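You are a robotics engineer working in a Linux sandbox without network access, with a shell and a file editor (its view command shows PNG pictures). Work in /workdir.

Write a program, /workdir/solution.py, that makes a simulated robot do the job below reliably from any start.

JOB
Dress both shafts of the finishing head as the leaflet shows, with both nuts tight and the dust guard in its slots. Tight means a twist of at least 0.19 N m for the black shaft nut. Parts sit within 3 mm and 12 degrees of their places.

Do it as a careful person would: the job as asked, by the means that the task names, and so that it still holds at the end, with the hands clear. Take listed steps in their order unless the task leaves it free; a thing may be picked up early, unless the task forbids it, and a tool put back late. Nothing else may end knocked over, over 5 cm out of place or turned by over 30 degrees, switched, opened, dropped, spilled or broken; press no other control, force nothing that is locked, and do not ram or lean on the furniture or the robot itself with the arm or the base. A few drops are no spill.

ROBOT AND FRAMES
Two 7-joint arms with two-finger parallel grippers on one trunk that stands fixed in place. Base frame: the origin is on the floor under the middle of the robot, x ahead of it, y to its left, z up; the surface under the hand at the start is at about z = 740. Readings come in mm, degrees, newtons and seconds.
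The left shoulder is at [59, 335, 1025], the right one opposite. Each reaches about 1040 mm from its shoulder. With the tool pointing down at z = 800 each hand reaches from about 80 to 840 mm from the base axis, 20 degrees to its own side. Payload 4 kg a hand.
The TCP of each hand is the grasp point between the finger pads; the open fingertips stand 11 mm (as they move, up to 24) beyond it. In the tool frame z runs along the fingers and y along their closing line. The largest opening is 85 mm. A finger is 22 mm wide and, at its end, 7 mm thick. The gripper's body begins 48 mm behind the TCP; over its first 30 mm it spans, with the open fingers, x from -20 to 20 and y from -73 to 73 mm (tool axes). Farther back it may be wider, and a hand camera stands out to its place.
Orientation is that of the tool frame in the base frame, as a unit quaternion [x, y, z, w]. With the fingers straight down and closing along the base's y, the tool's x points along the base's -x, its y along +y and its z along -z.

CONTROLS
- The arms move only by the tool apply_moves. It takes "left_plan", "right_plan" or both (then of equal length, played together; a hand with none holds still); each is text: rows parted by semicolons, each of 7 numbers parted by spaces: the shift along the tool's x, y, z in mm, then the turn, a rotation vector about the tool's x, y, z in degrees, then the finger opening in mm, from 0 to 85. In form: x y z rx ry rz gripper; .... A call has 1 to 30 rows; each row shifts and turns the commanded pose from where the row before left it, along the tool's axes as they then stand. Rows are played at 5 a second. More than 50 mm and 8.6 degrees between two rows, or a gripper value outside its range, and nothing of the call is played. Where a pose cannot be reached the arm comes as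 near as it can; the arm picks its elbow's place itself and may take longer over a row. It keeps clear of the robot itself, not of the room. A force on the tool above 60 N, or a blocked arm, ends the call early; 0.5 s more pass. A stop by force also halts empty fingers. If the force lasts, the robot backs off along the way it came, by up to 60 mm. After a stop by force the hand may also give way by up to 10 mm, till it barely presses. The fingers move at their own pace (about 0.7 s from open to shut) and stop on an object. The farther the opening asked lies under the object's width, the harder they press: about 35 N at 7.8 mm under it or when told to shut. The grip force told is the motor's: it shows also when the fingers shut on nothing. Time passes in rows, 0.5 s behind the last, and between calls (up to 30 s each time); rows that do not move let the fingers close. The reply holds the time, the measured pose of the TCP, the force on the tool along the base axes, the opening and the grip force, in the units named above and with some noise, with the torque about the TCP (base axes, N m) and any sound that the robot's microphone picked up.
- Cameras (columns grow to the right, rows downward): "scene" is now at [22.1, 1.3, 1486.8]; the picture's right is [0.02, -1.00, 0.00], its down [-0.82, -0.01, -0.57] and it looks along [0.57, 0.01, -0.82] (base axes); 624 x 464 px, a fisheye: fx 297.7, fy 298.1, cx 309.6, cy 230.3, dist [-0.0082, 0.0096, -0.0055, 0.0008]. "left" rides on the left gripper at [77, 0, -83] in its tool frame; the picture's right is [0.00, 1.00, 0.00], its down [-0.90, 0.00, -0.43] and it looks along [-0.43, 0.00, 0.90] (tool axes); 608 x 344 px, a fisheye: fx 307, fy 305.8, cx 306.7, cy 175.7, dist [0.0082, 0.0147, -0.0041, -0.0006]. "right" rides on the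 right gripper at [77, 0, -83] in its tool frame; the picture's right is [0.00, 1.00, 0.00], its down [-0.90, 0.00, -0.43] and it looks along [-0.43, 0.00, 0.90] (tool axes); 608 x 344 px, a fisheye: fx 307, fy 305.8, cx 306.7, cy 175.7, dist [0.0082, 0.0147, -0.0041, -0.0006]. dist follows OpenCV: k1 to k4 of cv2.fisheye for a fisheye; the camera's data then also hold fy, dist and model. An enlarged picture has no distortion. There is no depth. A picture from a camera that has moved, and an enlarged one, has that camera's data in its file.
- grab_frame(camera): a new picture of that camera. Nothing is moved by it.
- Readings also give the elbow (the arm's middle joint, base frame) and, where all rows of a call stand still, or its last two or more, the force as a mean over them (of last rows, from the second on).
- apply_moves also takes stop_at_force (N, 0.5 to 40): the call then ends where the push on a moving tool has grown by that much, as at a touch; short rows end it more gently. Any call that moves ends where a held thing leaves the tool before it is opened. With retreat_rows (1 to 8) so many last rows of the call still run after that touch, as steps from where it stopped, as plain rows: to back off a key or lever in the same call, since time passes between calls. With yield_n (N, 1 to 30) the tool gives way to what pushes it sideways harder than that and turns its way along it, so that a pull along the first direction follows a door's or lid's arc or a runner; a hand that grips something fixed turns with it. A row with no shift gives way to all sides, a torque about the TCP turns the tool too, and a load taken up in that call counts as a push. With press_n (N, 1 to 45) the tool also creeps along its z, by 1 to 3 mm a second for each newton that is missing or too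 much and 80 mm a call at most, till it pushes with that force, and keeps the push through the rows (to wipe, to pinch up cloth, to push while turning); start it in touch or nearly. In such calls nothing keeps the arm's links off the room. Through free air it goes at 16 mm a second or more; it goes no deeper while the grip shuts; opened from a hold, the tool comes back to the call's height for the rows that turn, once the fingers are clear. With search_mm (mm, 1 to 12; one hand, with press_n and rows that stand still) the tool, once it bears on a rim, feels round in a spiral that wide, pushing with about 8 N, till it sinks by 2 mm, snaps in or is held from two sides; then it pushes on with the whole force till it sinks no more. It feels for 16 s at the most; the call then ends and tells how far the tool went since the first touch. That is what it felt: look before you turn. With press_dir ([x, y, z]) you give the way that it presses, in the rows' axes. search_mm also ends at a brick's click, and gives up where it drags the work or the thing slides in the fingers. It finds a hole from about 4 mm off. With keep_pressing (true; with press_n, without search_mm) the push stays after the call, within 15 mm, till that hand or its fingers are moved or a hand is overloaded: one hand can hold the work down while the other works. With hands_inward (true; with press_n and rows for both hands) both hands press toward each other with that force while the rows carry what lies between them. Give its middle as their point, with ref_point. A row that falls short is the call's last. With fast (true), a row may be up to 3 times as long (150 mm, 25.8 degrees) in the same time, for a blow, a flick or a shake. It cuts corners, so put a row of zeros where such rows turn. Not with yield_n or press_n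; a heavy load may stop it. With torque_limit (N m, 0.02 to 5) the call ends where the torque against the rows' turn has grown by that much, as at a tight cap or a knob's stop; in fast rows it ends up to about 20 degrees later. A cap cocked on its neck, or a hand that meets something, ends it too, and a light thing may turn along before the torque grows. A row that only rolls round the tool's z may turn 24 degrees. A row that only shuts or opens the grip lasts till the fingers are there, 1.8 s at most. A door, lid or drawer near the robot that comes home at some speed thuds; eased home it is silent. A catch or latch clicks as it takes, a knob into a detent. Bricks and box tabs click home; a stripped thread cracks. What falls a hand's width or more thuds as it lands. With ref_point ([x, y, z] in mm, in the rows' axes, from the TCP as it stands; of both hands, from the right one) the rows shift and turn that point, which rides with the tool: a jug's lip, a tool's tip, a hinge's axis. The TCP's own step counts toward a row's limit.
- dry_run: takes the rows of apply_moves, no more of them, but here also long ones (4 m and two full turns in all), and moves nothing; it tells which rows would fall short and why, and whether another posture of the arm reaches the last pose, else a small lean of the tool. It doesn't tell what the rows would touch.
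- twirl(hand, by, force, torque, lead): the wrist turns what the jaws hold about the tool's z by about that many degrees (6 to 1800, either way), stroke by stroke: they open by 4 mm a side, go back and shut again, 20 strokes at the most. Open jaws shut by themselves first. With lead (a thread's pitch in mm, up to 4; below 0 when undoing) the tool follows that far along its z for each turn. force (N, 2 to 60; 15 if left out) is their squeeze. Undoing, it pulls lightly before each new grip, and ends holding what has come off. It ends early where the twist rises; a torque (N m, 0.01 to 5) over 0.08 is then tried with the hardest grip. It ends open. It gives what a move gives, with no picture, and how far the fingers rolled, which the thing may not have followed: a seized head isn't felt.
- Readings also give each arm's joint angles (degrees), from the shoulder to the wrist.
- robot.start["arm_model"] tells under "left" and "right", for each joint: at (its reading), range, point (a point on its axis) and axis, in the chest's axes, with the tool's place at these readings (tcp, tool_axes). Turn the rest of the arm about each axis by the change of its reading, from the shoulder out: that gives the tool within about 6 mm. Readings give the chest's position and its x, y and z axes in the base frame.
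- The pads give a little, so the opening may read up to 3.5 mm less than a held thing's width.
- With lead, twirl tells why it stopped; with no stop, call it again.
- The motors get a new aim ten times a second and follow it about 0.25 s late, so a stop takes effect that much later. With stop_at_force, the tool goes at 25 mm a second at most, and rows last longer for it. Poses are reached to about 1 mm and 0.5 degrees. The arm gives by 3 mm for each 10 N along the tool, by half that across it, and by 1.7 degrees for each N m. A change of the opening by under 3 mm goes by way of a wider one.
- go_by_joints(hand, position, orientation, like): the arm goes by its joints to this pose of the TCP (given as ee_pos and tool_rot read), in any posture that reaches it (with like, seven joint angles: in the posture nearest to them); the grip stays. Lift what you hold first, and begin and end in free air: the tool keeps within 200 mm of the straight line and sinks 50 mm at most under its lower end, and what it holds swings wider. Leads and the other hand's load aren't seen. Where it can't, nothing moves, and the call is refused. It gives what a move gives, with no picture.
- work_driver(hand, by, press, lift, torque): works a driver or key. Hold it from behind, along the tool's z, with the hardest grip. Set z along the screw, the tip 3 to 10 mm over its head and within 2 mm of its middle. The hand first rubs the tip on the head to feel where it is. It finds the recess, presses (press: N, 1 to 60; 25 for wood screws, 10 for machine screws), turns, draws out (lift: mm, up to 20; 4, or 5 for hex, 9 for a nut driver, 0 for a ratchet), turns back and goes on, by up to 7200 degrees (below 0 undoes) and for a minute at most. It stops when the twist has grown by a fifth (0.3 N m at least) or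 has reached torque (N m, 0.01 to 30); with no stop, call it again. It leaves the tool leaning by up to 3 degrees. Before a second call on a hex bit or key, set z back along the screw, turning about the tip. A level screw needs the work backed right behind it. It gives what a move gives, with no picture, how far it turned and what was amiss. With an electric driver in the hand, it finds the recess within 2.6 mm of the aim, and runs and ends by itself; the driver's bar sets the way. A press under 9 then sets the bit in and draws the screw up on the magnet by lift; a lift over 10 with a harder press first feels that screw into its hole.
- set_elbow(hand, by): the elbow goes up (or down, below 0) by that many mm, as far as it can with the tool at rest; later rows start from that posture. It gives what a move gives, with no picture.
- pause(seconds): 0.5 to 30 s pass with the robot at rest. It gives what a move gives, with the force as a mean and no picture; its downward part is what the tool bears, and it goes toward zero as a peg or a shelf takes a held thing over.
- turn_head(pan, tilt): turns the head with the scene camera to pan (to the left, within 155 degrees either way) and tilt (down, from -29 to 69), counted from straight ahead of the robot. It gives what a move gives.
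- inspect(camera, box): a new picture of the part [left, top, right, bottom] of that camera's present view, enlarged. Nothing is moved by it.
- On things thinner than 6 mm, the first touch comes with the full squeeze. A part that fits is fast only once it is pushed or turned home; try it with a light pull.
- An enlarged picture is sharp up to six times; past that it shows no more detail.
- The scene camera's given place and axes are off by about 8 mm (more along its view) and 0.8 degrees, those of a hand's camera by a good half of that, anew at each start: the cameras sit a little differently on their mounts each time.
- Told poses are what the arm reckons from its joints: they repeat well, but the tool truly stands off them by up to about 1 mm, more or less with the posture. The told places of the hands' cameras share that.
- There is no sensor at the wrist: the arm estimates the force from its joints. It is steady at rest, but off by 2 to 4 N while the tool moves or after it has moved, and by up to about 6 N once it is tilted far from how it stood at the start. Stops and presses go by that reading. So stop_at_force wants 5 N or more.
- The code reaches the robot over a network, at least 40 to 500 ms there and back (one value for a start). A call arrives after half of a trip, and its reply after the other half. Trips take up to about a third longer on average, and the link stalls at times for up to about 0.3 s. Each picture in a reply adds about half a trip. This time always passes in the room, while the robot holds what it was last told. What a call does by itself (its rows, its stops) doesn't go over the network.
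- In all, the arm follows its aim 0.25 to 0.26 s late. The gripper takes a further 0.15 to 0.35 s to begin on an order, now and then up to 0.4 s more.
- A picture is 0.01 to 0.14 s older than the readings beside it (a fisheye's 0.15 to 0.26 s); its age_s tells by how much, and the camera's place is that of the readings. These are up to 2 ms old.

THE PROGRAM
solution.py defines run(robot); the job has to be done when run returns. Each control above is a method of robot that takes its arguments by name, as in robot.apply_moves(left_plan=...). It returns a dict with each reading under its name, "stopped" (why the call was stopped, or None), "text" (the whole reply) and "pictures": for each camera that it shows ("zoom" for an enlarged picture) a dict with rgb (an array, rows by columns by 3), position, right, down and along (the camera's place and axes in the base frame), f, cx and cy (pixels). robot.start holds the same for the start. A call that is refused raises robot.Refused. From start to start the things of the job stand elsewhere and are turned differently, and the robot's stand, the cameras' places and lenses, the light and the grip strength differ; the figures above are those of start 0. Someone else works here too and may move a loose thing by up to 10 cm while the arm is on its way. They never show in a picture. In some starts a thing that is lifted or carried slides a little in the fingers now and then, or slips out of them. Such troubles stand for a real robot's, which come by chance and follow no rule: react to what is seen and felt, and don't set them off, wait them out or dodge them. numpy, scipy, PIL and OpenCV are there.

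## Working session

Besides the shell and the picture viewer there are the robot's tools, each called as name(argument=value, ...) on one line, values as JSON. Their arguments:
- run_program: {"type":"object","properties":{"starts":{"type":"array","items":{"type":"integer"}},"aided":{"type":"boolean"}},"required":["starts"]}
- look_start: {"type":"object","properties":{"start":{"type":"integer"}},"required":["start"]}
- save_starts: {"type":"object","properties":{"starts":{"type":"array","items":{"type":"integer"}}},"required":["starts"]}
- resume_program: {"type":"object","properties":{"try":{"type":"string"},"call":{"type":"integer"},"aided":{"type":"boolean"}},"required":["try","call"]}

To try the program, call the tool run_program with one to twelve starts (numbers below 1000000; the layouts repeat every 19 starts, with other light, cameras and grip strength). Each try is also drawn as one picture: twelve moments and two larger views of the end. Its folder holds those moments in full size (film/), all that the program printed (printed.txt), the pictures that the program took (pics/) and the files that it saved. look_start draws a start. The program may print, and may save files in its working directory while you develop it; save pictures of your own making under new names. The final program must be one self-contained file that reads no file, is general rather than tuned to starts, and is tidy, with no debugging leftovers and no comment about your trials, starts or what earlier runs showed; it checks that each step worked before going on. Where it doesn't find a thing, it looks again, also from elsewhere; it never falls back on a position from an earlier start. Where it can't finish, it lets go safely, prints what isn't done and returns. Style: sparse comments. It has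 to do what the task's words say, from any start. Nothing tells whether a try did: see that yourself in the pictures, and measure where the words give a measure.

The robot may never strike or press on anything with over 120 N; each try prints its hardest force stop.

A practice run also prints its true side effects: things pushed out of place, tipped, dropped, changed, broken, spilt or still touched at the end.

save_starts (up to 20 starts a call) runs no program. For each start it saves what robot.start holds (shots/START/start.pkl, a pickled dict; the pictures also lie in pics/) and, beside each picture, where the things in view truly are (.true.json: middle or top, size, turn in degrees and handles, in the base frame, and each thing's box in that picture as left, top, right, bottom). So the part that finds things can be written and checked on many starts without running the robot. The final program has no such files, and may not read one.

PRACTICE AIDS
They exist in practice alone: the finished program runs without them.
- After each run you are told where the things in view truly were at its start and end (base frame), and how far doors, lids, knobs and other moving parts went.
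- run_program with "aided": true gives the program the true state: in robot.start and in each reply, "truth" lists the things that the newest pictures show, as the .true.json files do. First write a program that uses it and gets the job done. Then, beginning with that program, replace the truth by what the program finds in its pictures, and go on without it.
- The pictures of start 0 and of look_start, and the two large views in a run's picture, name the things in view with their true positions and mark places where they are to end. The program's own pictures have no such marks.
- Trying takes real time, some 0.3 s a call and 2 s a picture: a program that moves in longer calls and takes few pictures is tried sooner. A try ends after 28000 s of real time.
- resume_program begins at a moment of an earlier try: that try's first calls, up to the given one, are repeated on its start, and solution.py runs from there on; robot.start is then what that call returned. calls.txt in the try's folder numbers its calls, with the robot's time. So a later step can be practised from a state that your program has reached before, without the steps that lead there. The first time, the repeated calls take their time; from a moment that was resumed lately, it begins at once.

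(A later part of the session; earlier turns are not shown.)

```bash
cd /workdir; cat src/c_fit.py src/d_arm.py
```

```text
# ---------------------------------------------------------------- fitting shapes to pictures

FLAT_SLACK = (4, 4, 0.3, 0.1, 0.1, 20)


def told_pose(picture):
    axes = np.column_stack([picture['right'], picture['down'], picture['along']])
    return Pose(picture['position'], Rotation.from_matrix(axes).as_matrix())


class View:
    """A picture with its camera's told pose and that pose's error, mount; hidden lists what is in the way."""

    def __init__(self, picture, told, mount, hidden=()):
        self.picture, self.rgb, self.f = picture, picture['rgb'], picture['f']
        self.told, self.mount = told, mount
        self.tone = cv2.GaussianBlur(np.log(self.rgb.astype(np.float32) + 30), (0, 0), 0.9)
        self.open = np.zeros(self.rgb.shape[:2], np.uint8)
        self.open[3:-3, 3:-3] = 1
        self.maps = {}
        for points in hidden:
            self.paint(self.open, points)

    def paint(self, mask, points):
        """Clear the hull of these points in a mask."""
        pixels = np.clip(self.project(points), -9000, 9000)
        cv2.fillConvexPoly(mask, cv2.convexHull(np.round(pixels).astype(np.int32)), 0)

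    @property
    def camera(self):
        return self.told @ self.mount

    def project(self, points):
        return project(self.picture, self.camera.into(points))

    def shows(self, pixels):
        at = np.clip(np.round(pixels).astype(int), 0, np.array(self.open.shape[::-1]) - 1)
        return self.open[at[..., 1], at[..., 0]] > 0

    def scale(self, point):
        return self.f / self.camera.into(point)[2]

    def sample(self, image, pixels):
        at = pixels.astype(np.float32)
        return cv2.remap(image, at[..., 0], at[..., 1], cv2.INTER_LINEAR, borderMode=cv2.BORDER_REPLICATE)

    def trace(self, outline, pose):
        """The samples of an outline that are in sight: points, pixels, normals, unevenness."""
        edges = outline(pose.into(self.camera.p))
        points = pose.out(edges[:, :3])
        pixels = self.project(points)
        along = unit(self.project(points + 0.01 * edges[:, 3:6] @ pose.axes.T) - pixels)
        keep = self.shows(pixels)
        return points[keep], pixels[keep], np.c_[along[:, 1], -along[:, 0]][keep], edges[keep, 6]

    def nearest_edges(self, pixels, normals, spread):
        """Offset along each normal to the likeliest edge, and that edge's strength (0 to 1)."""
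        steps = np.arange(-np.ceil(2 * spread.max()) - 2, np.ceil(2 * spread.max()) + 2.1, 0.5)
        line = pixels[:, None] + steps[None, :, None] * normals[:, None]
        aside = 1.5 * normals[:, None, ::-1] * [1, -1]
        tone = sum(self.sample(self.tone, line + k * aside) for k in (-1, 0, 1)) / 3
        slope = np.linalg.norm(tone[:, 2:] - tone[:, :-2], axis=2)
        before, here, after = slope[:, :-2], slope[:, 1:-1], slope[:, 2:]
        strength = np.where((here > before) & (here >= after), here ** 2 / (here ** 2 + 0.05 ** 2), 0)
        steps = steps[2:-2]
        best = np.arange(len(pixels)), (strength * np.exp(-0.5 * (steps / spread[:, None]) ** 2)).argmax(1)
        bend = np.minimum(before[best] - 2 * here[best] + after[best], -1e-9)
        return steps[best[1]] + np.clip(0.25 * (before[best] - after[best]) / bend, -0.5, 0.5), strength[best]

    def responses(self, shrink):
        """Edge strength across eight directions in a shrunken picture."""
        if shrink in self.maps:
            return self.maps[shrink]
        small = cv2.resize(self.tone, None, fx=shrink, fy=shrink, interpolation=cv2.INTER_AREA)
        small = cv2.GaussianBlur(small, (0, 0), 0.6)
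        gx, gy = cv2.Sobel(small, -1, 1, 0) / 8, cv2.Sobel(small, -1, 0, 1) / 8
        slopes = [np.linalg.norm(gx * np.cos(a) + gy * np.sin(a), axis=2) for a in np.arange(8) * np.pi / 8]
        maps = [np.maximum(slopes[k] - 1.3 * slopes[k - 4], 0) for k in range(8)]
        self.maps[shrink] = [cv2.GaussianBlur(m / (m + 0.05), (0, 0), 0.8).astype(np.float32) for m in maps]
        return self.maps[shrink]


def project(picture, local):
    x, y, z = np.moveaxis(local, -1, 0)
    if 'dist' not in picture:
        gain = 1 / np.maximum(z, 1e-3)
    else:
        r = np.maximum(np.hypot(x, y), 1e-9)
        t = np.arctan2(r, z)
        gain = t * np.polyval([*picture['dist'][::-1], 1], t * t) / r
    return np.stack([picture['cx'] + picture['f'] * x * gain,
                     picture['cy'] + picture.get('fy', picture['f']) * y * gain], -1)


def match(view, outline, poses, radius, density):
    """Slide each pose's outline up to radius mm across the picture; the best fit first."""
    shrink = 1 / max(1, round(2 * view.scale(poses[0].p) / density) / 2)
    reach = int(radius * view.scale(poses[0].p) * shrink) + 1
    maps = [np.pad(m, reach) for m in view.responses(shrink)]
    found = []
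    for pose in poses:
        points, pixels, normals, _ = view.trace(outline, pose)
        if len(pixels) < 20:
            continue
        bins = np.round(np.arctan2(normals[:, 1], normals[:, 0]) * 8 / np.pi).astype(int) % 8
        total = np.zeros((2 * reach + 1,) * 2, np.float32)
        for (u, v), k in zip(np.round((pixels + 0.5) * shrink - 0.5).astype(int), bins):
            patch = maps[k][v:v + 2 * reach + 1, u:u + 2 * reach + 1]
            if patch.shape == total.shape:
                total += patch
        v, u = np.unravel_index(total.argmax(), total.shape)
        middle, camera = points.mean(0), view.camera
        ray = middle - camera.p + camera.axes[:, :2] @ [u - reach, v - reach] / shrink / view.scale(middle)
        moved = camera.p + ray * (middle[2] - camera.p[2]) / ray[2] - middle
        found.append((total[v, u] / len(pixels), pose.shifted(moved)))
    return [pose for _, pose in sorted(found, key=lambda item: -item[0])]


def refine(views, outline, pose, spreads, slack=(5, 5, 5, 20, 20, 20), mount_slack=None):
    """Pull a pose (and the camera's mount) onto the pictures' edges, searching spreads mm far.

    slack is how far the pose may stray, in mm and degrees along the base axes."""
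    size = 6 if mount_slack is None else 12
    prior = 1 / np.r_[slack, () if mount_slack is None else mount_slack] ** 2
    moved = np.zeros(size)
    for spread in spreads:
        rows, offsets, widths, strengths = [], [], [], []
        for view in views:
            points, pixels, normals, rough = view.trace(outline, pose)
            if len(points) == 0:
                continue
            camera = view.camera
            local, scale = camera.into(points), view.scale(points.mean(0))
            width = np.maximum(np.hypot(spread, rough) * scale, 1.0)
            offset, strength = view.nearest_edges(pixels, normals, width)
            pull = np.c_[normals, -(normals * local[:, :2]).sum(1) / local[:, 2]] * view.f / local[:, 2:]
            world = pull @ camera.axes.T
            rows.append(np.c_[world, np.radians(np.cross(points - pose.p, world)),
                              -pull, -np.radians(np.cross(local, pull))][:, :size])
            offsets.append(offset), widths.append(width), strengths.append(strength)
        if not rows:
            break
        rows, offsets, widths, strengths = map(np.concatenate, (rows, offsets, widths, strengths))
        step = np.zeros(size)
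        for _ in range(4):
            miss = (offsets - rows @ step) / widths
            weight = strengths / widths ** 2 / (1 + 2 * miss ** 2) ** 2
            step = np.linalg.solve((rows.T * weight) @ rows + np.diag(prior),
                                   (rows.T * weight) @ offsets - prior * moved)
        moved += step
        pose = Pose(pose.p + step[:3], rot(step[3:6]) @ pose.axes)
        if mount_slack is not None:
            mount = views[0].mount @ Pose(step[6:9], rot(step[9:]))
            for view in views:
                view.mount = mount
    return pose


def support(view, outline, pose, spread=0.25):
    """The share of an outline that the picture bears out."""
    points, pixels, normals, rough = view.trace(outline, pose)
    if len(points) < 20:
        return 0.0
    width = np.maximum(np.hypot(spread, rough) * view.scale(points.mean(0)), 1.0)
    offset, strength = view.nearest_edges(pixels, normals, width)
    return float(np.mean(strength * np.exp(-0.5 * (offset / width) ** 2)))


def converge(first, last, count):
    return np.geomspace(first, last, count)


def settle(views, kind, pose, slack=(5, 5, 5, 20, 20, 20), square=True):
    """Refine a part's pose, with the turn of its square hole if asked; returns (support, pose)."""
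    pose = refine(views, kind.round_outline, pose, converge(1.5, 0.4, 6), slack)
    outline = kind.outline if square else kind.round_outline
    if square and not kind.bore:
        face = kind.square[40:] if pose.into(views[-1].camera.p)[2] > 0 else kind.square[:40]
        turns = [pose @ Pose(axes=rot([0, 0, a])) for a in range(-45, 45, 2)]
        pose = max(turns, key=lambda turned: support(views[-1], lambda eye: face, turned, 0.35))
    pose = refine(views, outline, pose, converge(0.5, 0.25, 4), slack)
    return np.mean([support(view, outline, pose) for view in views]), pose


def cone(tilts):
    """Directions at these angles from the vertical, about 15 degrees apart."""
    return [rot([0, 0, a]) @ rot([0, tilt, 0]) @ UP for tilt in tilts
            for a in np.linspace(0, 360, max(1, round(22 * np.sin(np.radians(tilt)))), endpoint=False)]


def floor_height(points):
    """The height of what lies under these points, leaving its very edge aside."""
    height = np.full(points.shape[:-1], float(TABLE_Z))
    for low, high in (BOARD, PLATE, HOUSING):
        height[(abs(points - np.add(low, high) / 2) < np.subtract(high, low) / 2 - 3)[..., :2].all(-1)] = high[2]
    return height


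def lay(view, kind, pose):
    """Move a part along its line of sight till it rests on the bench."""
    ray = pose.out(kind.middle) - view.camera.p
    shifts = (np.arange(70, TABLE_Z, -1.0) - pose.out(kind.middle)[2])[:, None] * ray / ray[2]
    points = pose.out(kind.hull) + shifts[:, None]
    return pose.shifted(shifts[((points[..., 2] - floor_height(points)).min(1) < 0.5).argmax()])


def triangulate(views, kind, pose):
    """Move a part along the last view's line of sight to where the first view shows it."""
    other = match(views[0], kind.round_outline, [pose], 8, 1.5)
    if not other:
        return pose
    near, far = views[-1].camera.p, views[0].camera.p
    rays = np.c_[pose.out(kind.middle) - near, far - other[0].out(kind.middle)]
    return pose.shifted((np.linalg.lstsq(rays, far - near, rcond=None)[0][0] - 1) * rays[:, 0])


def locate(views, kind, middle, radius, axes):
    """Find a part within radius of middle, its axis near one of axes; returns (support, pose)."""
    guesses = [Pose(middle, tipping(axis)) @ Pose(-kind.middle) for axis in axes]
    guesses = [lay(views[-1], kind, guess) for guess in guesses]
    poses = [lay(views[-1], kind, pose) for pose in match(views[-1], kind.round_outline, guesses, radius, 1.2)[:5]]
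    if len(views) > 1 and len(axes) > 1:
        poses += [triangulate(views, kind, pose) for pose in poses[:3]]
    slack = (4, 4, 3, 20, 20, 20) if len(axes) > 1 else FLAT_SLACK
    fits = [settle(views, kind, pose, slack, square=False) for pose in poses]
    fit, pose = max(fits, key=lambda fit: fit[0], default=(0.0, None))
    return fit, lay(views[0], kind, pose) if pose and len(views) == 1 else pose


# ---------------------------------------------------------------- the robot

WRIST = np.array([0, 0, -310])


class Trouble(Exception):
    """A step did not work out."""


class Link:
    """The robot and its newest readings."""

    def __init__(self, robot):
        self.robot, self.readings = robot, dict(robot.start)

    def __call__(self, control, **arguments):
        try:
            reply = getattr(self.robot, control)(**arguments)
        except self.robot.Refused as refusal:
            raise Trouble(f'{control} was refused: {refusal}') from refusal
        if 'left_ee_pos' in reply:
            self.readings = reply
        return reply


class Chain:
    """An arm's kinematics in the base frame; it takes the least joint motion, as the robot does."""

    def __init__(self, start, side):
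        model = start['arm_model'][side]
        chest = Pose(start['chest position'], np.array(start['chest axes']).T)
        self.zero, self.limits = np.array(model['at']), np.array(model['range'])
        self.points, self.axes = chest.out(model['point']), unit(np.array(model['axis']) @ chest.axes.T)
        self.tool = chest @ Pose(model['tcp'], Rotation.from_matrix(np.array(model['tool_axes']).T).as_matrix())
        self.shoulder = self.points[1]

    def forward(self, joints):
        turn, shift, points, axes = np.eye(3), np.zeros(3), [], []
        for point, axis, angle in zip(self.points, self.axes, joints - self.zero):
            points.append(turn @ point + shift), axes.append(turn @ axis)
            turn = turn @ rot(axis * angle)
            shift = points[-1] - turn @ point
        return Pose(shift, turn) @ self.tool, np.array(points), np.array(axes)

    def step(self, joints, target, freedom=1.0):
        for _ in range(8):
            tool, points, axes = self.forward(joints)
            error = np.r_[(target.p - tool.p) / 1000, cv2.Rodrigues(target.axes @ tool.axes.T)[0][:, 0]]
            if abs(error).max() < 1e-3:
                return joints
            jacobian = freedom * np.vstack([np.cross(axes, tool.p - points).T / 1000, axes.T])
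            change = jacobian.T @ np.linalg.solve(jacobian @ jacobian.T + 1e-5 * np.eye(6), error)
            change = np.degrees(freedom * change)
            joints = joints + change * min(1, 15 / abs(change).max())
        return None

    def slack(self, joints):
        """Degrees left to the nearest joint end, to a straight elbow or to an elbow swung far aside."""
        ends = np.minimum(joints - self.limits[:, 0], self.limits[:, 1] - joints).min()
        return min(ends, joints[3] - 10, 65 - abs(joints[2]))

    def follow(self, joints, poses):
        """The joints after passing through poses, or None where the arm cannot."""
        floor = min(4, self.slack(joints) - 1)
        for pose in poses:
            joints = self.step(joints, pose)
            if joints is None or self.slack(joints) < floor:
                return None
        return joints

    def postures(self, target):
        """Joints for a pose with the elbow up and the wrist bent either way, the least twisted first."""
        swing, found = self.axes[0, 2] * bearing(target.out(WRIST) - self.shoulder), []
        for bend in (50, -35):
            joints = np.array([swing, 25, 0, 100, 0, bend, 0])
            for pose in between(self.forward(joints)[0], [target], 60, 12):
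                if joints is not None:
                    joints = self.step(joints, pose, np.array([1, 1, 0.3, 1, 1, 1, 1]))
            if joints is not None and self.slack(wrap(joints)) > 4:
                found.append(wrap(joints))
        return sorted(found, key=lambda joints: np.linalg.norm(joints[2::2]))


def between(start, waypoints, shift, turn):
    """Poses along straight legs, at most shift mm and turn degrees apart."""
    poses = []
    for end in waypoints:
        far, wide = start.gap(end)
        count = int(np.ceil(max(far / shift, wide / turn, 1e-6)))
        poses += [start.toward(end, (k + 1) / count) for k in range(count)]
        start = end
    return poses


def plan_text(start, poses, opening):
    rows = []
    for pose in poses:
        step = start.inv() @ pose
        rows.append(' '.join(f'{value:.3f}' for value in (*step.p, *rotvec(step.axes), opening)))
        start = pose
    return ';'.join(rows)


class Eye:
    """A camera; frame is where it finds the finishing head in the base frame."""

    def __init__(self, link, name):
        self.link, self.name = link, name
        self.frame, self.mount = Pose(), Pose()
        self.wide = link.robot.start['pictures'][name]

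    def view(self, picture):
        return View(picture, self.frame.inv() @ told_pose(picture), self.mount)

    def camera(self):
        return self.frame.inv() @ told_pose(self.wide) @ self.mount

    def glance(self):
        self.wide = self.link('grab_frame', camera=self.name)['pictures'][self.name]
        return self.view(self.wide)

    def look(self, points):
        """An enlarged picture that holds these points."""
        pixels = project(self.wide, self.camera().into(points))
        size = np.array(self.wide['rgb'].shape[1::-1])
        low = np.clip(pixels.min(0), 0, size - 40)
        high = np.clip(pixels.max(0), low + 40, size)
        reply = self.link('inspect', camera=self.name, box=[int(v) for v in (*low, *high)])
        return self.view(reply['pictures']['zoom'])

    def look_at(self, point, radius):
        return self.look(point + radius * np.vstack([self.camera().axes.T[:2], -self.camera().axes.T[:2]]))


READING_NOISE = np.diag([0.4, 0.4, 0.4, 0.15, 0.15, 0.15]) ** 2


class Arm(Eye):
    """An arm with its hand camera. Its poses are in the finishing head's frame."""

    def __init__(self, link, side):
        super().__init__(link, side)
        self.sign, self.chain = SIDES[side], Chain(link.robot.start, side)
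        self.lens = self.measured.inv() @ told_pose(self.wide)
        self.opening, self.parked = 85.0, False
        self.load = None
        self.anchor()

    def reading(self, name):
        return self.link.readings[f'{self.name}_{name}']

    @property
    def measured(self):
        return Pose(self.reading('ee_pos'), Rotation.from_quat(self.reading('tool_rot')).as_matrix())

    @property
    def pose(self):
        return self.frame.inv() @ self.measured

    @property
    def aim(self):
        return self.frame.inv() @ self.commanded

    @property
    def level(self):
        """The height of the load's underside."""
        return (self.pose @ self.load.held).p[2]

    @property
    def joints(self):
        return np.array(self.reading('joint angles'))

    @property
    def shoulder(self):
        return self.frame.into(self.chain.shoulder)

    def view(self, picture):
        tool = self.frame.inv() @ Pose(self.measured.p, told_pose(picture).axes @ self.lens.axes.T)
        fingers = [tool.out(finger_corners(self.reading('width'), sign)) for sign in (1, -1)]
        return View(picture, tool @ self.lens, self.mount, fingers)

    def camera(self):
        return self.pose @ self.lens @ self.mount

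    def strain(self, pose):
        """How awkward a tool pose is for this arm; infinite where it is out of reach."""
        wrist = pose.out(WRIST) - self.shoulder
        span, out = np.linalg.norm(wrist), np.hypot(*wrist[:2])
        if not 275 < span < 729 or out < 150 or pose.z[2] > 0.05:
            return np.inf
        twist = wrap(bearing(pose.axes[:, 1]) + 90 - bearing(wrist))
        across = max(0, -self.sign * bearing(wrist) - 35)
        return max(0, span - 660) / 40 + max(0, 340 - out) / 70 + (twist / 100) ** 2 + across / 25

    def shape(self):
        """The hand and its load as rows of point and radius."""
        return np.vstack([hand_points(self.opening), *([self.load.points()] if self.load else [])])

    def follow(self, joints, start, waypoints):
        return self.chain.follow(joints, [self.frame @ pose for pose in between(start, waypoints, 60, 12)])

    def anchor(self):
        self.commanded, self.doubt = self.measured, READING_NOISE

    def rest(self):
        """Let the arm settle in free air and weigh its reading against the reckoned command."""
        self.link('pause', seconds=0.5)
        old, seen = self.commanded, self.measured
        far, wide = old.gap(seen)
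        if far > 4 or wide > 1.5:
            return self.anchor()
        gain = self.doubt @ np.linalg.inv(self.doubt + READING_NOISE)
        step = gain @ np.r_[seen.p - old.p, rotvec(seen.axes @ old.axes.T)]
        self.commanded = Pose(old.p + step[:3], rot(step[3:]) @ old.axes)
        self.doubt = self.doubt - gain @ self.doubt + 0.1 * READING_NOISE

    def advance(self, commanded):
        lever = np.eye(6)
        lever[:3, 3:] = np.radians(np.cross(np.eye(3), commanded.p - self.commanded.p)).T
        self.commanded, self.doubt = commanded, lever @ self.doubt @ lever.T

    def play(self, poses, **options):
        """Play rows through these poses; the reply of the last call."""
        poses, self.parked = [self.frame @ pose for pose in poses], False
        for rows in (poses[k:k + 30] for k in range(0, len(poses), 30)):
            plan = plan_text(self.commanded, rows, self.opening)
            reply = self.link('apply_moves', **{f'{self.name}_plan': plan}, **options)
            if "on the row's line" in (reply['stopped'] or ''):
                line = between(self.commanded, rows, 0.3, 1)
                self.advance(min(line, key=lambda pose: np.linalg.norm(pose.p - self.measured.p)))
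            elif reply['stopped'] or 'out of reach' in reply['text'] or {'press_n', 'yield_n'} & set(options):
                self.anchor()
            else:
                self.advance(rows[-1])
            if reply['stopped']:
                break
        return reply

    def glide(self, *waypoints, speed=1.0):
        """Move along straight legs, easing in and out of each."""
        start, poses = self.aim, []
        for end in waypoints:
            far, wide = start.gap(end)
            length = max(far / 48, wide / 8.3) / speed
            count = int(np.ceil(length)) + (2 if length > 1 else 1 if length > 0.1 else 0) or 1
            pace = np.minimum(np.minimum(np.arange(count) + 0.5, count - np.arange(count) - 0.5) / 2, 1)
            poses += [start.toward(end, share) for share in np.cumsum(pace) / pace.sum()]
            start = end
        return self.play(poses)

    def feel(self, target, force):
        """Go slowly to target; whether something stopped the hand on the way."""
        return bool(self.play(between(self.aim, [target], 5, 3), stop_at_force=force)['stopped'])

    def wiggle(self, force, width):
        """Press down and feel round for the way in."""
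        down = (-UP @ self.aim.axes).round(4).tolist()
        return self.play([self.aim] * 2, press_n=force, press_dir=down, search_mm=width)

    def twirl(self, by, torque):
        """Turn what is between the fingers along its thread, with the wrist wound back first; why it stopped."""
        _, _, axes = self.chain.forward(self.joints)
        wound = self.joints[6] * np.sign(axes[6] @ self.measured.z) + np.sign(by) * 90
        self.glide(*[self.aim @ spin(-share * wound) for share in (0.5, 1)])
        reply = self.link('twirl', hand=self.name, by=by, torque=torque, lead=np.sign(by) * PITCH)
        self.anchor()
        return reply['stopped'] or ''

    def reaches(self, waypoints):
        """Whether the robot itself says that it gets along these legs."""
        plan = plan_text(self.commanded, [self.frame @ pose for pose in waypoints], self.opening)
        return 'every row is in reach' in self.link('dry_run', **{f'{self.name}_plan': plan})['text']

    def grip(self, opening):
        self.opening = float(np.clip(opening, 0, 85))
        return self.play([self.aim])

    def holds(self, width):
        return abs(self.reading('width') + 1 - width) < 5 and self.reading('grip_force') > 5

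    def hop(self, pose, posture):
        """Go by the joints to a pose high in free air; from nearer by if the robot finds no way."""
        target, self.parked = self.frame @ pose, False
        for tries_left in range(5, -1, -1):
            try:
                reply = self.link('go_by_joints', hand=self.name, position=target.p.tolist(), like=posture.tolist(),
                                  orientation=Rotation.from_matrix(target.axes).as_quat().tolist())
                break
            except Trouble:
                if not tries_left:
                    raise
                nearer = self.aim.toward(pose, 0.25)
                if tries_left % 2 == 0 and self.reaches([nearer]):
                    self.glide(nearer)
        self.anchor()
        if reply['stopped']:
            raise Trouble(f'the {self.name} arm was stopped: {reply["stopped"]}')
```

```bash
cd /workdir; cat src/e_bench.py
```

```text
# ---------------------------------------------------------------- what is on the bench

# Colours beside the board's wood: log red/green, log blue/green, their tolerance, range of log brightness.
PALETTE = {
    'wood': (0, 0, 0.06, -0.7, 0.25), 'table': (-0.26, 0.22, 0.035, -0.4, 0.2), 'teal': (-0.62, 0.32, 0.1, -0.8, 0),
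    'steel': (-0.16, 0.26, 0.035, -0.1, 0.7), 'dark': (-0.14, 0.27, 0.05, -1.3, -0.5),
    'cream': (-0.11, 0.14, 0.035, 0, 0.5), 'orange': (0.36, -0.38, 0.1, -0.5, 0.15),
    'red': (0.7, 0.1, 0.12, -1.2, -0.5), 'blue': (-0.62, 0.7, 0.11, -0.8, -0.2),
    'brass': (0.06, -0.56, 0.08, -0.6, 0.35), 'green': (-0.68, -0.18, 0.11, -0.6, 0.05),
}
# How a part may lie (flat, leaning, on edge, upside down), with its handicap on a ledge and on the level.
ATTITUDES = [([UP], 0.03, 0), (cone([14, 28, 42, 56]), 0, 0.2), (cone([75, 90]), 0.05, 0.1),
             (cone([180, 165, 150]), 0.2, 0.2)]


def shades(view):
    """Log red/green, log blue/green and log brightness of each pixel."""
    level = np.log(cv2.GaussianBlur(view.rgb.astype(np.float32), (0, 0), 1) + 12)
    return np.dstack([level[..., 0] - level[..., 1], level[..., 2] - level[..., 1], level[..., 1]])


def wood_shade(view, shade):
    pixels = view.project(grid(np.arange(-150, 135, 5), np.arange(-350, 350, 5), [0]))
    seen = view.sample(shade, pixels[None])[0][view.shows(pixels)]
    wood = seen[(abs(seen[:, 0] - 0.15) < 0.13) & (abs(seen[:, 1] + 0.25) < 0.14)]
    return np.median(wood, 0) if len(wood) > 60 else np.array([0.15, -0.25, 4.95])


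def colour_misfits(view):
    """For each colour of the palette, how far off it each pixel is; strong colours may be stronger still."""
    shade = shades(view)
    red, blue, light = np.moveaxis(shade - wood_shade(view, shade), -1, 0)
    misfits = {}
    for name, (r, b, width, low, high) in PALETTE.items():
        strength = np.hypot(r, b)
        gain = np.clip((red * r + blue * b) / strength ** 2, 1, 1.7) if strength > 0.5 else 1
        misfits[name] = (np.hypot(red - gain * r, blue - gain * b) / (gain * width)) ** 2
        misfits[name] += ((light - np.clip(light, low, high)) / 0.12) ** 2
    return misfits


def colour_mask(view, kind):
    """Where a picture could be showing this kind of part."""
    return colour_misfits(view)[kind.colour] < 25


def colour_share(view, mask, kind, pose):
    """How much of a part's outer face shows its colour."""
    top = pose.into(view.camera.p)[2] > kind.height / 2
    radius = (kind.radius + kind.bore) / 2 if kind.bore else kind.radius - 6
    pixels = view.project(pose.out(circle(radius, top * (kind.grip_floor or kind.height), 30)[:, :3]))
    return view.sample(mask.astype(np.float32), pixels[None])[0].mean()


def on_ledge(kind, pose):
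    return np.ptp(floor_height(pose.out(kind.middle) + circle(kind.radius + 6, 0, 24)[:, :3])) > 0


def grounded(kind, pose):
    """A part's pose, raised if the fit has it sunk into the bench."""
    points = pose.out(kind.hull)
    gap = (points[:, 2] - floor_height(points)).min()
    return pose.shifted(-gap * UP) if -3 < gap < 1.5 else pose


def identify(views, mask, kind, middle, radius, enough):
    """The best (credit, pose) for a part near middle; mask holds its colour in the last view."""
    best = 0.0, None
    for axes, *handicaps in ATTITUDES[:3 if kind.reversible else 4]:
        fit, pose = locate(views, kind, middle, radius, axes)
        if pose is None or colour_share(views[-1], mask, kind, pose) < 0.4:
            continue
        credit = fit - handicaps[not on_ledge(kind, pose)]
        best = max(best, (credit, pose), key=lambda item: item[0])
        if best[0] > enough and (len(axes) > 1 or not on_ledge(kind, best[1])):
            break
    return best


@dataclass(eq=False)
class Part:
    kind: Kind
    pose: Pose
    credit: float = 0.0             # how well it was last seen
    failed: list = field(default_factory=list)      # grips that came to nothing

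    @property
    def middle(self):
        return self.pose.out(self.kind.middle)


class Bench:
    """Where things are, in the finishing head's frame."""

    def __init__(self):
        self.parts = []
        self.stacks = {side: [] for side in SIDES}
        self.guard = None
        self.leaflet = None

    def seat(self, side):
        return COLLAR_Z + sum(part.kind.height for part in self.stacks[side])

    def fitted(self):
        return [part for stack in self.stacks.values() for part in stack]

    def loose(self, kind):
        return [part for part in self.parts if part.kind is kind]

    def wanted(self, kind):
        return KIT.count(kind) - sum(part.kind is kind for part in self.fitted())

    def shaft_hulls(self):
        """Hulls of the shafts and of what is on them."""
        hulls = []
        for side, sign in SIDES.items():
            hulls.append(circle(21, COLLAR_Z, 12, y=sign * SHAFT_Y)[:, :3])
            hulls.append(grid([-7, 7], sign * SHAFT_Y + np.array([-7, 7]), [COLLAR_Z, SQUARE_TOP[side] + STUD]))
        return hulls + [part.pose.out(1.04 * part.kind.hull) for part in self.fitted()]

    def survey(self, view):
        """Note the loose parts that a picture shows, and return them."""
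        misfits, free, seen = colour_misfits(view), view.open.copy(), []
        least = np.minimum(np.min(list(misfits.values()), axis=0), 9)
        beyond = np.ones_like(free)
        view.paint(beyond, corners(((TABLE[0][0], -700, TABLE_Z), (400, TABLE[1][1], 20))))
        free[beyond > 0] = 0
        for hull in [corners(TRAY), self.leaflet.out(corners(LEAFLET_STAND)), self.guard.pose.out(GUARD.hull),
                     *self.shaft_hulls()]:
            view.paint(free, hull)
        for part in self.parts:
            pixels = view.project(part.pose.out(part.kind.hull))
            if view.shows(pixels).all() and view.sample(free, pixels[None]).all():
                part.credit *= 0.3
        xs, ys = np.arange(-230, 340, 2.0), np.arange(-600, 420, 2.0)
        plane = grid(xs, ys, [5])
        pixels = view.project(plane).reshape(len(ys), len(xs), 2)
        inside = view.shows(pixels)
        for kind in sorted(set(KIT), key=lambda kind: (-kind.radius, kind.name)):
            mask = misfits[kind.colour] <= least
            size = int(kind.radius) // 2 * 2 + 1
            disc = cv2.getStructuringElement(cv2.MORPH_ELLIPSE, (size, size)).astype(np.float32)
            flat = view.sample((mask & (free > 0)).astype(np.float32), pixels) * inside
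            fill = cv2.filter2D(flat, -1, disc / disc.sum(), borderType=cv2.BORDER_CONSTANT)
            for _ in range(self.wanted(kind) and self.wanted(kind) + 5):
                if fill.max() < 0.3:
                    break
                middle = plane[fill.argmax()]
                fill[np.linalg.norm(plane - middle, axis=1).reshape(fill.shape) < 1.6 * kind.radius] = 0
                if view.shows(view.project(middle + circle(0.8 * kind.radius, 0, 12)[:, :3])).mean() < 0.8:
                    continue
                credit, pose = identify([view], misfits[kind.colour] < least + 4, kind, middle,
                                        0.4 * kind.radius + 4, 0.58)
                if credit > 0.4:
                    view.paint(free, pose.out(1.06 * kind.hull))
                    seen.append(self.note(kind, pose, credit))
        for kind in set(KIT):
            for surplus in sorted(self.loose(kind), key=lambda part: -part.credit)[self.wanted(kind):]:
                self.parts.remove(surplus)
        return [part for part in seen if part in self.parts]

    def note(self, kind, pose, credit):
        near = [part for part in self.loose(kind) if np.linalg.norm(part.middle - pose.out(kind.middle)) < 28]
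        part = near[0] if near else Part(kind, pose)
        if credit >= part.credit:
            part.pose, part.credit = pose, credit
        if not near:
            self.parts.append(part)
        return part

    def obstacles(self, skip):
        """Each obstacle's bounding corners and distance function, with a margin for what is unsure."""
        boxes = [(Pose(), TABLE, 0), (Pose(), (np.add(BOARD[0], -1.5), np.add(BOARD[1], (1.5, 1.5, 0))), 0),
                 (Pose(), PLATE, 2), (Pose(), HOUSING, 2), (Pose(), TRAY, 3),
                 (Pose(), ((-60, -1200, -14), (600, TRAY[0][1], 160)), 0),
                 (Pose(), ((SLOT_X - 7, -SLOT_Y - 12, 0), (SLOT_X + 7, SLOT_Y + 12, SLOT_Z)), 1),
                 (self.leaflet, LEAFLET_STAND, 8)]
        boxes += [(Pose([0, sign * SHAFT_Y, 0]), ((-6, -6, 0), (6, 6, SQUARE_TOP[side] + STUD)), 2)
                  for side, sign in SIDES.items()]
        found = [(pose.out(corners(box)), lambda points, pose=pose, box=box, margin=margin:
                  box_distance(pose.into(points), *box) - margin) for pose, box, margin in boxes]
        found += [(part.pose.out(part.kind.hull), lambda points, part=part, margin=margin:
                   part.kind.distance(part.pose.into(points)) - margin)
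                  for parts, margin in ((self.parts + [self.guard], 2), (self.fitted(), 0))
                  for part in parts if part is not skip]
        return found

    def clearance(self, poses, points, skip=None, cap=12):
        """For each tool pose, the room left round these points (rows of x, y, z, radius), cap at most."""
        placed = np.array([pose.out(points[:, :3]) for pose in poses])
        room = np.full(placed.shape[:2], float(cap))
        radii = np.broadcast_to(points[:, 3], room.shape)
        reach = (radii + cap + 8)[..., None]
        low, high = placed - reach, placed + reach
        lowest, highest = low.min((0, 1)), high.max((0, 1))
        for hull, distance in self.obstacles(skip):
            if (highest > hull.min(0)).all() and (lowest < hull.max(0)).all():
                near = ((high > hull.min(0)) & (low < hull.max(0))).all(-1)
                room[near] = np.minimum(room[near], distance(placed[near]) - radii[near])
        return room.min(1)


def find_head(view):
    """The middle of the largest teal patch at bench height, in the base frame."""
    xs, ys = np.arange(250, 950, 4.0), np.arange(-600, 600, 4.0)
    plane = grid(xs, ys, [BENCH_Z + 20])
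    red, blue, _ = np.moveaxis(view.sample(shades(view), view.project(plane).reshape(len(ys), len(xs), 2)), -1, 0)
    teal = (red < -0.28) & (abs(blue - 0.08) < 0.17)
    fill = cv2.blur(teal.astype(np.float32), (29, 61)) - cv2.blur(teal.astype(np.float32), (59, 91))
    return plane[fill.argmax()] - [8, 0, 20] if fill.max() > 0.25 else None


def find_leaflet(view):
    lean = rot([0, LEAFLET_LEAN, 0])
    guesses = [Pose([230, 90, TABLE_Z], rot([0, 0, turn]) @ lean) for turn in range(-21, 22, 3)]
    poses = [refine([view], leaflet_outline, pose, converge(8, 1, 10), (30, 30, 1, 0.3, 0.3, 5))
             for pose in match(view, leaflet_outline, guesses, 160, 0.2)[:4]]
    best = max(poses, key=lambda pose: support(view, leaflet_outline, pose), default=None)
    return best if best and support(view, leaflet_outline, best) > 0.5 else None


def fit_head(views, seed):
    """The head's pose and the number of views that bear it out; the views get their camera's true mount."""
    for view in views:
        view.mount = Pose()
    guesses = match(seed, head_outline, [spin(turn) for turn in (-2, 0, 2)], 40, 1.0)
    if not guesses:
        return None, 0
    spreads = (6, 6, 5, 5, 4, 4, 3, 3, 2, 2, 1.5, 1, 0.7, 0.5, 0.4, 0.3)
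    head = refine(views, head_outline, guesses[0], spreads, (20, 20, 10, 0.01, 0.01, 5), (8, 8, 8, 0.6, 0.6, 0.6))
    return head, sum(support(view, head_outline, head) > 0.6 for view in views)


def find_guard(view, guess, slack):
    """The guard's pose near a guess, or None; slack is as for refine."""
    guesses = [guess.shifted([0, y, z]) @ Pose(axes=rot([turn, 0, 0])) for y, z, turn in
               grid([0, -5, 5], [0, -5, 5, 10], [0, -3, 3]) if abs(z) <= slack[2] and abs(turn) <= slack[3]]
    poses = [refine([view], GUARD.outline, pose, converge(3, 0.3, 10), slack) for pose in guesses]
    best = max(poses, key=lambda pose: support(view, GUARD.outline, pose) - pose.gap(guess)[0] / 100)
    return best if support(view, GUARD.outline, best) > 0.45 else None


def find_held(view, kind, expected):
    """(support, pose) of a part in the fingers; where it is not as expected, it may have slid or turned."""
    guesses = match(view, kind.round_outline, [expected], 8, 2.0)
    slack = (4, 4, 0.05, 0.05, 0.05, 1) if kind is NUT else (4, 4, 1.5, 2, 2, 20)
    fit, pose = settle([view], kind, guesses[0], slack) if guesses else (0, None)
    if fit > 0.6:
        return fit, pose
    middle = expected @ Pose(kind.middle)
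    guesses = [middle.shifted(-sunk * UP) @ Pose(axes=tipping(axis)) @ Pose(-kind.middle)
               for axis in cone([0, 12, 24, 36]) for sunk in (0, 6)]
    fits = [settle([view], kind, guess) for guess in match(view, kind.round_outline, guesses, 14, 1.5)[:4]]
    return max([(fit + 0.08, pose), *fits], key=lambda item: item[0])


def find_on_shaft(view, kind, seat, top):
    """(support, pose) of the part of this kind that sits on a shaft between seat and top."""
    mask = colour_mask(view, kind)
    guesses = [seat.shifted(z * UP) for z in np.arange(0, top - seat.p[2], 1.5)]
    guesses.sort(key=lambda pose: -support(view, kind.round_outline, pose, 1.0))
    fits = [settle([view], kind, pose, (0.4, 0.4, 2, 2, 2, 1), square=False) for pose in [seat, *guesses[:3]]]
    return max((fit for fit in fits if colour_share(view, mask, kind, fit[1]) > 0.4),
               key=lambda item: item[0], default=(0.0, None))
```

```bash
cd /workdir; cat src/f_plan.py
```

```text
# ---------------------------------------------------------------- planning

TRAVEL_Z, HOP_Z = 260, 320
HOVER = 22
HEADINGS = range(0, 360, 10)
LEANS = {40: 0, 55: 0.3, 20: 0.8, 70: 0.8, 0: 1.2, 90: 2}       # with what each costs
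SPARE = 10                          # how much wider than a part the fingers open
FLIP = rot([180, 0, 0])


@dataclass
class Load:
    kind: Kind
    held: Pose                      # the part in the tool's frame

    def points(self):
        return np.c_[self.held.out(self.kind.hull), np.zeros(len(self.kind.hull))]


@dataclass
class Plan:
    cost: float
    arm: Arm
    part: Part
    load: Load
    approach: list                  # tool poses from well above down to the grip
    goal: Pose                      # where the part is let go
    relay: bool                     # only set down, for a better grip


def grip_pose(kind, lean):
    """The tool in the frame of an upright part; a leaning hand lets the shaft pass beside its palm."""
    axes = attitude(0, lean)
    ahead = -PAD_HALF * max(0, 1 - lean / 30) + 8 * max(0, lean - 60) / 30
    low = 4 if kind is NUT else max(kind.grip_floor + 1, kind.height - 22)
    return Pose([ahead, 0, low] - axes @ [-PAD_HALF, 0, finger_tip(2 * kind.grip_radius)], axes)


def shaft(side, z):
    return Pose([0, SIDES[side] * SHAFT_Y, z])


def tip(side):
    return SQUARE_TOP[side] + STUD


def lifted(pose, z):
    return pose.shifted(UP * max(0, z - pose.p[2]))


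def cheapest_first(candidates, extra):
    """Yield (cost, item) in order of a first cost plus what extra(item) adds, working out few of those."""
    known = []
    for bound, item in sorted((c for c in candidates if c[0] < np.inf), key=lambda c: c[0]) + [(np.inf, None)]:
        known.sort(key=lambda c: -c[0])
        while known and known[-1][0] <= bound:
            yield known.pop()
        if item is not None and (cost := bound + extra(item)) < np.inf:
            known.append((cost, item))


class Planner:
    def __init__(self, bench):
        self.bench = bench

    def clear(self, ways, shape, skip):
        """Whether straight legs keep wide of everything; an upright leg may pass closer."""
        for a, b in zip(ways, ways[1:]):
            room = self.bench.clearance([a, *between(a, [b], 20, 6)], shape, skip, 16)
            upright = np.hypot(*(a.p - b.p)[:2]) < 1 and a.gap(b)[1] < 1
            if room.min() < (min(room[0], room[-1], 3) - 0.5 if upright else 14):
                return False
        return True

    def exits(self, arm, pose, level, shape, skip):
        """Clear ways from a pose up to a level, each as a list of waypoints."""
        high = lifted(pose, level)
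        inward = unit((arm.shoulder - pose.p) * [1, 1, 0])
        inward *= np.sign(np.linalg.norm(high.out(WRIST) - arm.shoulder) - 500)
        ways = [[high]] + [[pose.shifted(first * UP), high.shifted(aside * inward + 20 * UP)]
                           for first, aside in ((40, 80), (40, 160), (100, 120), (10, 160))]
        return (way for way in ways if arm.strain(way[-1]) < np.inf and self.clear([pose, *way], shape, skip))

    def route(self, arm, goals, shape, skip=None):
        """Straight legs from where the arm is to the first goal, leaving it able to pass the others; or None."""
        def options(pose):
            return [[], [pose.shifted(60 * UP)], *islice(self.exits(arm, pose, TRAVEL_Z, shape, skip), 2)]

        start, entries = arm.aim, options(goals[0])
        routes = [[start, *first, *last[::-1], goals[0]] for first in options(start) for last in entries]
        routes.sort(key=lambda ways: sum(a.gap(b)[0] + 2 * a.gap(b)[1] + 40 for a, b in zip(ways, ways[1:])))
        for ways in islice((ways for ways in routes if self.clear(ways, shape, skip)), 4):
            if arm.follow(arm.joints, start, ways[1:] + goals[1:]) is not None:
                return ways[1:]
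        return None

    def descent(self, arm, goals, shape, skip=None):
        """A posture high over the first goal from which the arm gets through them all, with the legs down."""
        for way in self.exits(arm, goals[0], HOP_Z, shape, skip):
            for posture in arm.chain.postures(arm.frame @ way[-1]):
                if arm.follow(posture, way[-1], way[-2::-1] + goals) is not None:
                    return posture, way[::-1] + goals[:1]
        return None

    def sights(self, arm, target, radius, distance, slants, taken=(), skip=None):
        """Tool poses from which the camera sees target at a slant in this range, unlike the views taken."""
        lens, candidates = arm.lens @ arm.mount, []
        heading = bearing(arm.aim.axes[:, 1]) + 90
        for turn, lean, pitch, farther in grid(range(-180, 180, 20), range(0, 76, 15), [-8, 0, 12], [0, 60]):
            axes = attitude(heading + turn, lean)
            pose = Pose(target - axes @ lens.out(rot([pitch, 0, 0]) @ [0, 0, distance + farther]), axes)
            ray = pose.out(lens.p) - target
            if all(angle_between(ray, view.camera.p - target) > 22 for view in taken):
                slant = angle_between(ray, UP)
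                cost = abs(slant - np.clip(slant, *slants)) / 4 + abs(pitch) / 30 + farther / 40
                candidates.append((cost + arm.strain(pose) + arm.aim.gap(pose)[1] / 90, pose))

        def crowding(pose):
            if self.bench.clearance([pose], arm.shape(), cap=16)[0] < 15:
                return np.inf
            shares = np.linspace(0, 1, 12)[:, None]
            ray = np.c_[target + shares * (pose.out(lens.p) - target), radius * (1 - shares)]
            ray = ray[ray[:, 2] - ray[:, 3] > target[2]]
            return max(0, -self.bench.clearance([Pose()], ray, skip, cap=1)[0]) / 3

        return (pose for _, pose in cheapest_first(candidates, crowding))

    def approach(self, pick):
        """From well above down to a grip, with the part staying midway between the fingers."""
        y = pick.axes[:, 1]
        back = unit(UP - y * y[2])
        return [pick.shifted(30 * back + 35 * UP), pick.shifted(30 * back), pick]

    def picks(self, arm, part, lean):
        """Each grip on a part at this lean: (first cost, (heading, load, approach))."""
        kind, found = part.kind, []
        faces = [part.pose] + [part.pose @ Pose(kind.height * UP, FLIP)] * kind.reversible
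        for face in faces:
            for heading in HEADINGS:
                grip = spin(heading) @ grip_pose(kind, lean)
                pick = face @ grip
                if face.z[2] < -0.4 or abs(pick.axes[2, 1]) > 0.6 or pick.axes[2, 0] < -0.6:
                    continue
                approach = self.approach(pick)
                cost = max(arm.strain(pick), arm.strain(approach[0])) + 3 * abs(pick.axes[2, 1])
                cost += sum(2 * max(0, 1 - pick.gap(failed)[1] / 45) for failed in part.failed)
                found.append((cost + LEANS[lean], (heading, Load(kind, grip.inv()), approach)))
        return found

    def crowding(self, part, approach):
        width = 2 * part.kind.grip_radius
        poses = [approach[-1], *between(approach[-1], approach[-2::-1], 11, 9)]
        room = self.bench.clearance(poses, hand_points(min(85, width + SPARE)), part, 8)
        shut = self.bench.clearance(poses[:1], finger_points(width), part, 8)[0]
        return np.inf if min(room.min(), shut) < 0.2 else (8 - room[1:].min()) / 3

    def depth(self, load, side, turn):
        """How low the hand can take a part on a shaft."""
        if load.kind is NUT:
            return self.bench.seat(side) + THREAD - 1
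        levels = np.r_[np.arange(tip(side) + HOVER, self.bench.seat(side) + 4, -9), self.bench.seat(side) + 1.5]
        poses = [shaft(side, z) @ spin(turn) @ load.held.inv() for z in levels]
        room = self.bench.clearance(poses, hand_points(min(85, 2 * load.kind.grip_radius + SPARE)), cap=3)
        return levels[max(0, np.argmax(np.r_[room, 0] < 1) - 1)]

    def on_shaft(self, arm, load, side, turns):
        """Poses to let a part go at on a shaft: (cost, pose), the best first."""
        seat, depths = self.bench.seat(side), {}

        def drop(turn):
            depths[turn] = self.depth(load, side, turn)
            return (depths[turn] - seat) / 20 if depths[turn] < min(seat + 60, tip(side) - 5) else np.inf

        candidates = [(max(arm.strain(shaft(side, z) @ spin(turn) @ load.held.inv())
                           for z in (seat, tip(side) + HOVER)), turn) for turn in turns]
        return ((cost, shaft(side, depths[turn]) @ spin(turn)) for cost, turn in cheapest_first(candidates, drop))

    def on_board(self, arm, load, side, skip=None):
        """Poses to set a part down at, on a free patch of the board near its shaft."""
        kind = load.kind
        spots = grid(range(-120, 101, 20), range(-300, 301, 20), [0])
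        spots = spots[(abs(spots[:, :2] - [-10, 0]) < np.array([135, 345]) - kind.radius).all(1)]
        ring = np.c_[circle(kind.radius - 3, 24, 12)[:, :3], np.zeros(12)]
        ring = np.vstack([ring, ring - [0, 0, 18, 0]])
        room = self.bench.clearance([Pose(spot) for spot in spots], ring[:12], skip, 24)
        room[self.bench.clearance([Pose(spot) for spot in spots], ring[12:], skip, 6) < 5.9] = 0
        costs = (24 - room) / 4 + np.linalg.norm(spots - shaft(side, 0).p, axis=1) / 150
        poses = [(costs[k], Pose(spots[k] + UP) @ spin(turn))
                 for k in np.argsort(costs)[:25] if room[k] > 8 for turn in range(0, 360, 30)]
        candidates = [(cost + arm.strain(pose @ load.held.inv()), pose) for cost, pose in poses]

        def crowding(pose):
            poses = [pose.shifted(z * UP) @ load.held.inv() for z in (0, 8, 20, 40)]
            room = self.bench.clearance(poses, hand_points(min(85, 2 * kind.grip_radius + SPARE)), skip, 8)
            return np.inf if room.min() < 0.2 else (8 - room[1:].min()) / 3

        return cheapest_first(candidates, crowding)

    def plans(self, arms, parts, side, relay):
        """Ways to take one of these parts to a shaft, or to the board, the best first."""
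        goals = {}

        def goal(arm, part, lean, heading, load):
            """The best end for a grip, shared between grips that differ by the part's symmetry."""
            period = 10 if part.kind.bore or relay else 90
            key = arm, lean, heading % period
            if key not in goals:
                plain = Load(part.kind, (spin(heading % period) @ grip_pose(part.kind, lean)).inv())
                ends = (self.on_board(arm, plain, side, part) if relay else
                        self.on_shaft(arm, plain, side, range(0, 360, period)))
                cost, pose = next(ends, (np.inf, Pose()))
                goals[key] = cost, pose @ plain.held.inv()
            return goals[key][0], goals[key][1] @ load.held

        def extra(item):
            arm, part, lean, heading, load, approach = item
            cost = goal(arm, part, lean, heading, load)[0]
            return cost + self.crowding(part, approach) if cost < np.inf else cost

        leans = [0] if parts[0].kind is NUT and not relay else LEANS
        candidates = [(cost + len(part.failed) + (part.credit < 0.3), (arm, part, lean, *pick))
                      for arm in arms for part in parts for lean in leans for cost, pick in self.picks(arm, part, lean)]
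        for cost, (arm, part, lean, heading, load, approach) in cheapest_first(candidates, extra):
            yield Plan(cost, arm, part, load, approach, goal(arm, part, lean, heading, load)[1], relay)

    def workable(self, plan, side):
        """Whether the arm has a posture for each end of a plan."""
        hand = hand_points(min(85, 2 * plan.part.kind.grip_radius + SPARE))
        end = plan.goal @ plan.load.held.inv()
        hover = end.shifted(UP * (50 if plan.relay else tip(side) + HOVER - plan.goal.p[2]))
        return (self.descent(plan.arm, plan.approach, hand) and
                self.descent(plan.arm, [hover, end], np.vstack([hand, plan.load.points()]), plan.part))

    def plan(self, arms, parts, side):
        """The best workable plan; by way of the board where no grip serves at both ends."""
        for relay in (False, True):
            for plan in islice(self.plans(arms, parts, side, relay), 25):
                if self.workable(plan, side):
                    return plan
        return None

    def drag(self, arms, part, side):
        """Pull a part that cannot be gripped into the open, with a corner of the shut fingers in its hole.

        Returns the arm, its pose in the hole and the pull; or None."""
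        kind, start = part.kind, part.pose
        top = max(start.p, start.out(kind.height * UP), key=lambda point: point[2])
        pulls = [spin(turn).out([length, 0, 0]) for length in (50, 80) for turn in range(0, 360, 30)]
        floor = floor_height(start.out(kind.hull)).min()
        ring = np.c_[circle(kind.radius - 4, 0, 12)[:, :3], np.zeros(12)]

        def worth(pull):
            path = [Pose([*(part.middle + share * pull)[:2], max(floor + 6, part.middle[2])]) for share in (0.4, 0.7, 1)]
            if self.bench.clearance(path, ring, part, 3).min() < 0:
                return np.inf
            end = path[-1].p
            if end[0] < TABLE[0][0] + 40 or end[1] > TABLE[1][1] - 40:
                return np.inf
            part.pose = Pose([*end[:2], floor_height(end[None])[0]])
            plan = next(self.plans(arms, [part], side, True), None)
            part.pose = start
            return plan.cost + np.linalg.norm(pull) / 50 if plan else np.inf

        hand, candidates = hand_points(0), []
        for cost, pull in sorted(((worth(pull), pull) for pull in pulls), key=lambda item: item[0])[:4]:
            for heading, lean, roll in grid(range(0, 360, 20), [25, 40, 55], [0, -30, 30, -60, 60]):
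                axes = attitude(heading, lean) @ rot([0, 0, roll])
                ends = grid([-PAD_HALF, PAD_HALF], [-7.5, 7.5], [finger_tip(0)]) @ axes.T
                pose = Pose(top - 3 * UP - ends[ends[:, 2] < ends[:, 2].min() + 1].mean(0), axes)
                candidates += [(cost + max(arm.strain(pose.shifted(60 * UP)), arm.strain(pose)) + abs(roll) / 60,
                                (arm, pose, pull)) for arm in arms]

        def crowding(item):
            _, pose, pull = item
            poses = between(pose.shifted(60 * UP), [pose, pose.shifted(pull), pose.shifted(pull + 60 * UP)], 15, 9)
            room = self.bench.clearance(poses, hand, part, 8).min()
            return (8 - room) / 3 if room > 1 else np.inf

        for _, (arm, pose, pull) in islice(cheapest_first(candidates, crowding), 20):
            if self.descent(arm, [pose.shifted(60 * UP), pose, pose.shifted(pull)], hand):
                return arm, pose, pull
        return None

    def guard_plans(self, arms):
        """Grips on the guard's top edge: (cost, (arm, load, the tool's way through to the slots)), the best first."""
        guard, candidates = self.bench.guard, []
        for arm in arms:
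            for lean, along, tilt in grid(range(-20, 71, 10), range(-85, 86, 17), [0, 3]):
                axes = attitude(90 * -arm.sign, lean)
                ends = grid([-PAD_HALF, PAD_HALF], [0], [finger_tip(0)]) @ axes.T
                grip = Pose([0, along, GUARD.height - 22 - ends[:, 2].min()], axes)
                start = Pose(guard.pose.p, rot([0, -tilt, 0]))
                way = [start.shifted(40 * start.z), start, start.shifted(20 * start.z), lifted(SLOTS, SLOT_Z + 10), SLOTS]
                way = [pose @ grip for pose in way]
                cost = max(map(arm.strain, way)) + abs(along) / 20 + abs(lean) / 40 + tilt / 2
                candidates.append((cost, (arm, Load(GUARD, grip.inv()), way)))

        def crowding(item):
            _, load, way = item
            poses = between(way[0], [*way[1:], way[-1].shifted(40 * UP)], 12, 9)
            room = self.bench.clearance(poses, hand_points(2 * GUARD.grip_radius + SPARE), guard, 8).min()
            body = body_points(2 * GUARD.grip_radius)
            room = min(room, (GUARD.distance(load.held.into(body[:, :3])) - body[:, 3]).min())
            return (8 - room) / 3 if room > 0.5 else np.inf

        return cheapest_first(candidates, crowding)
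```

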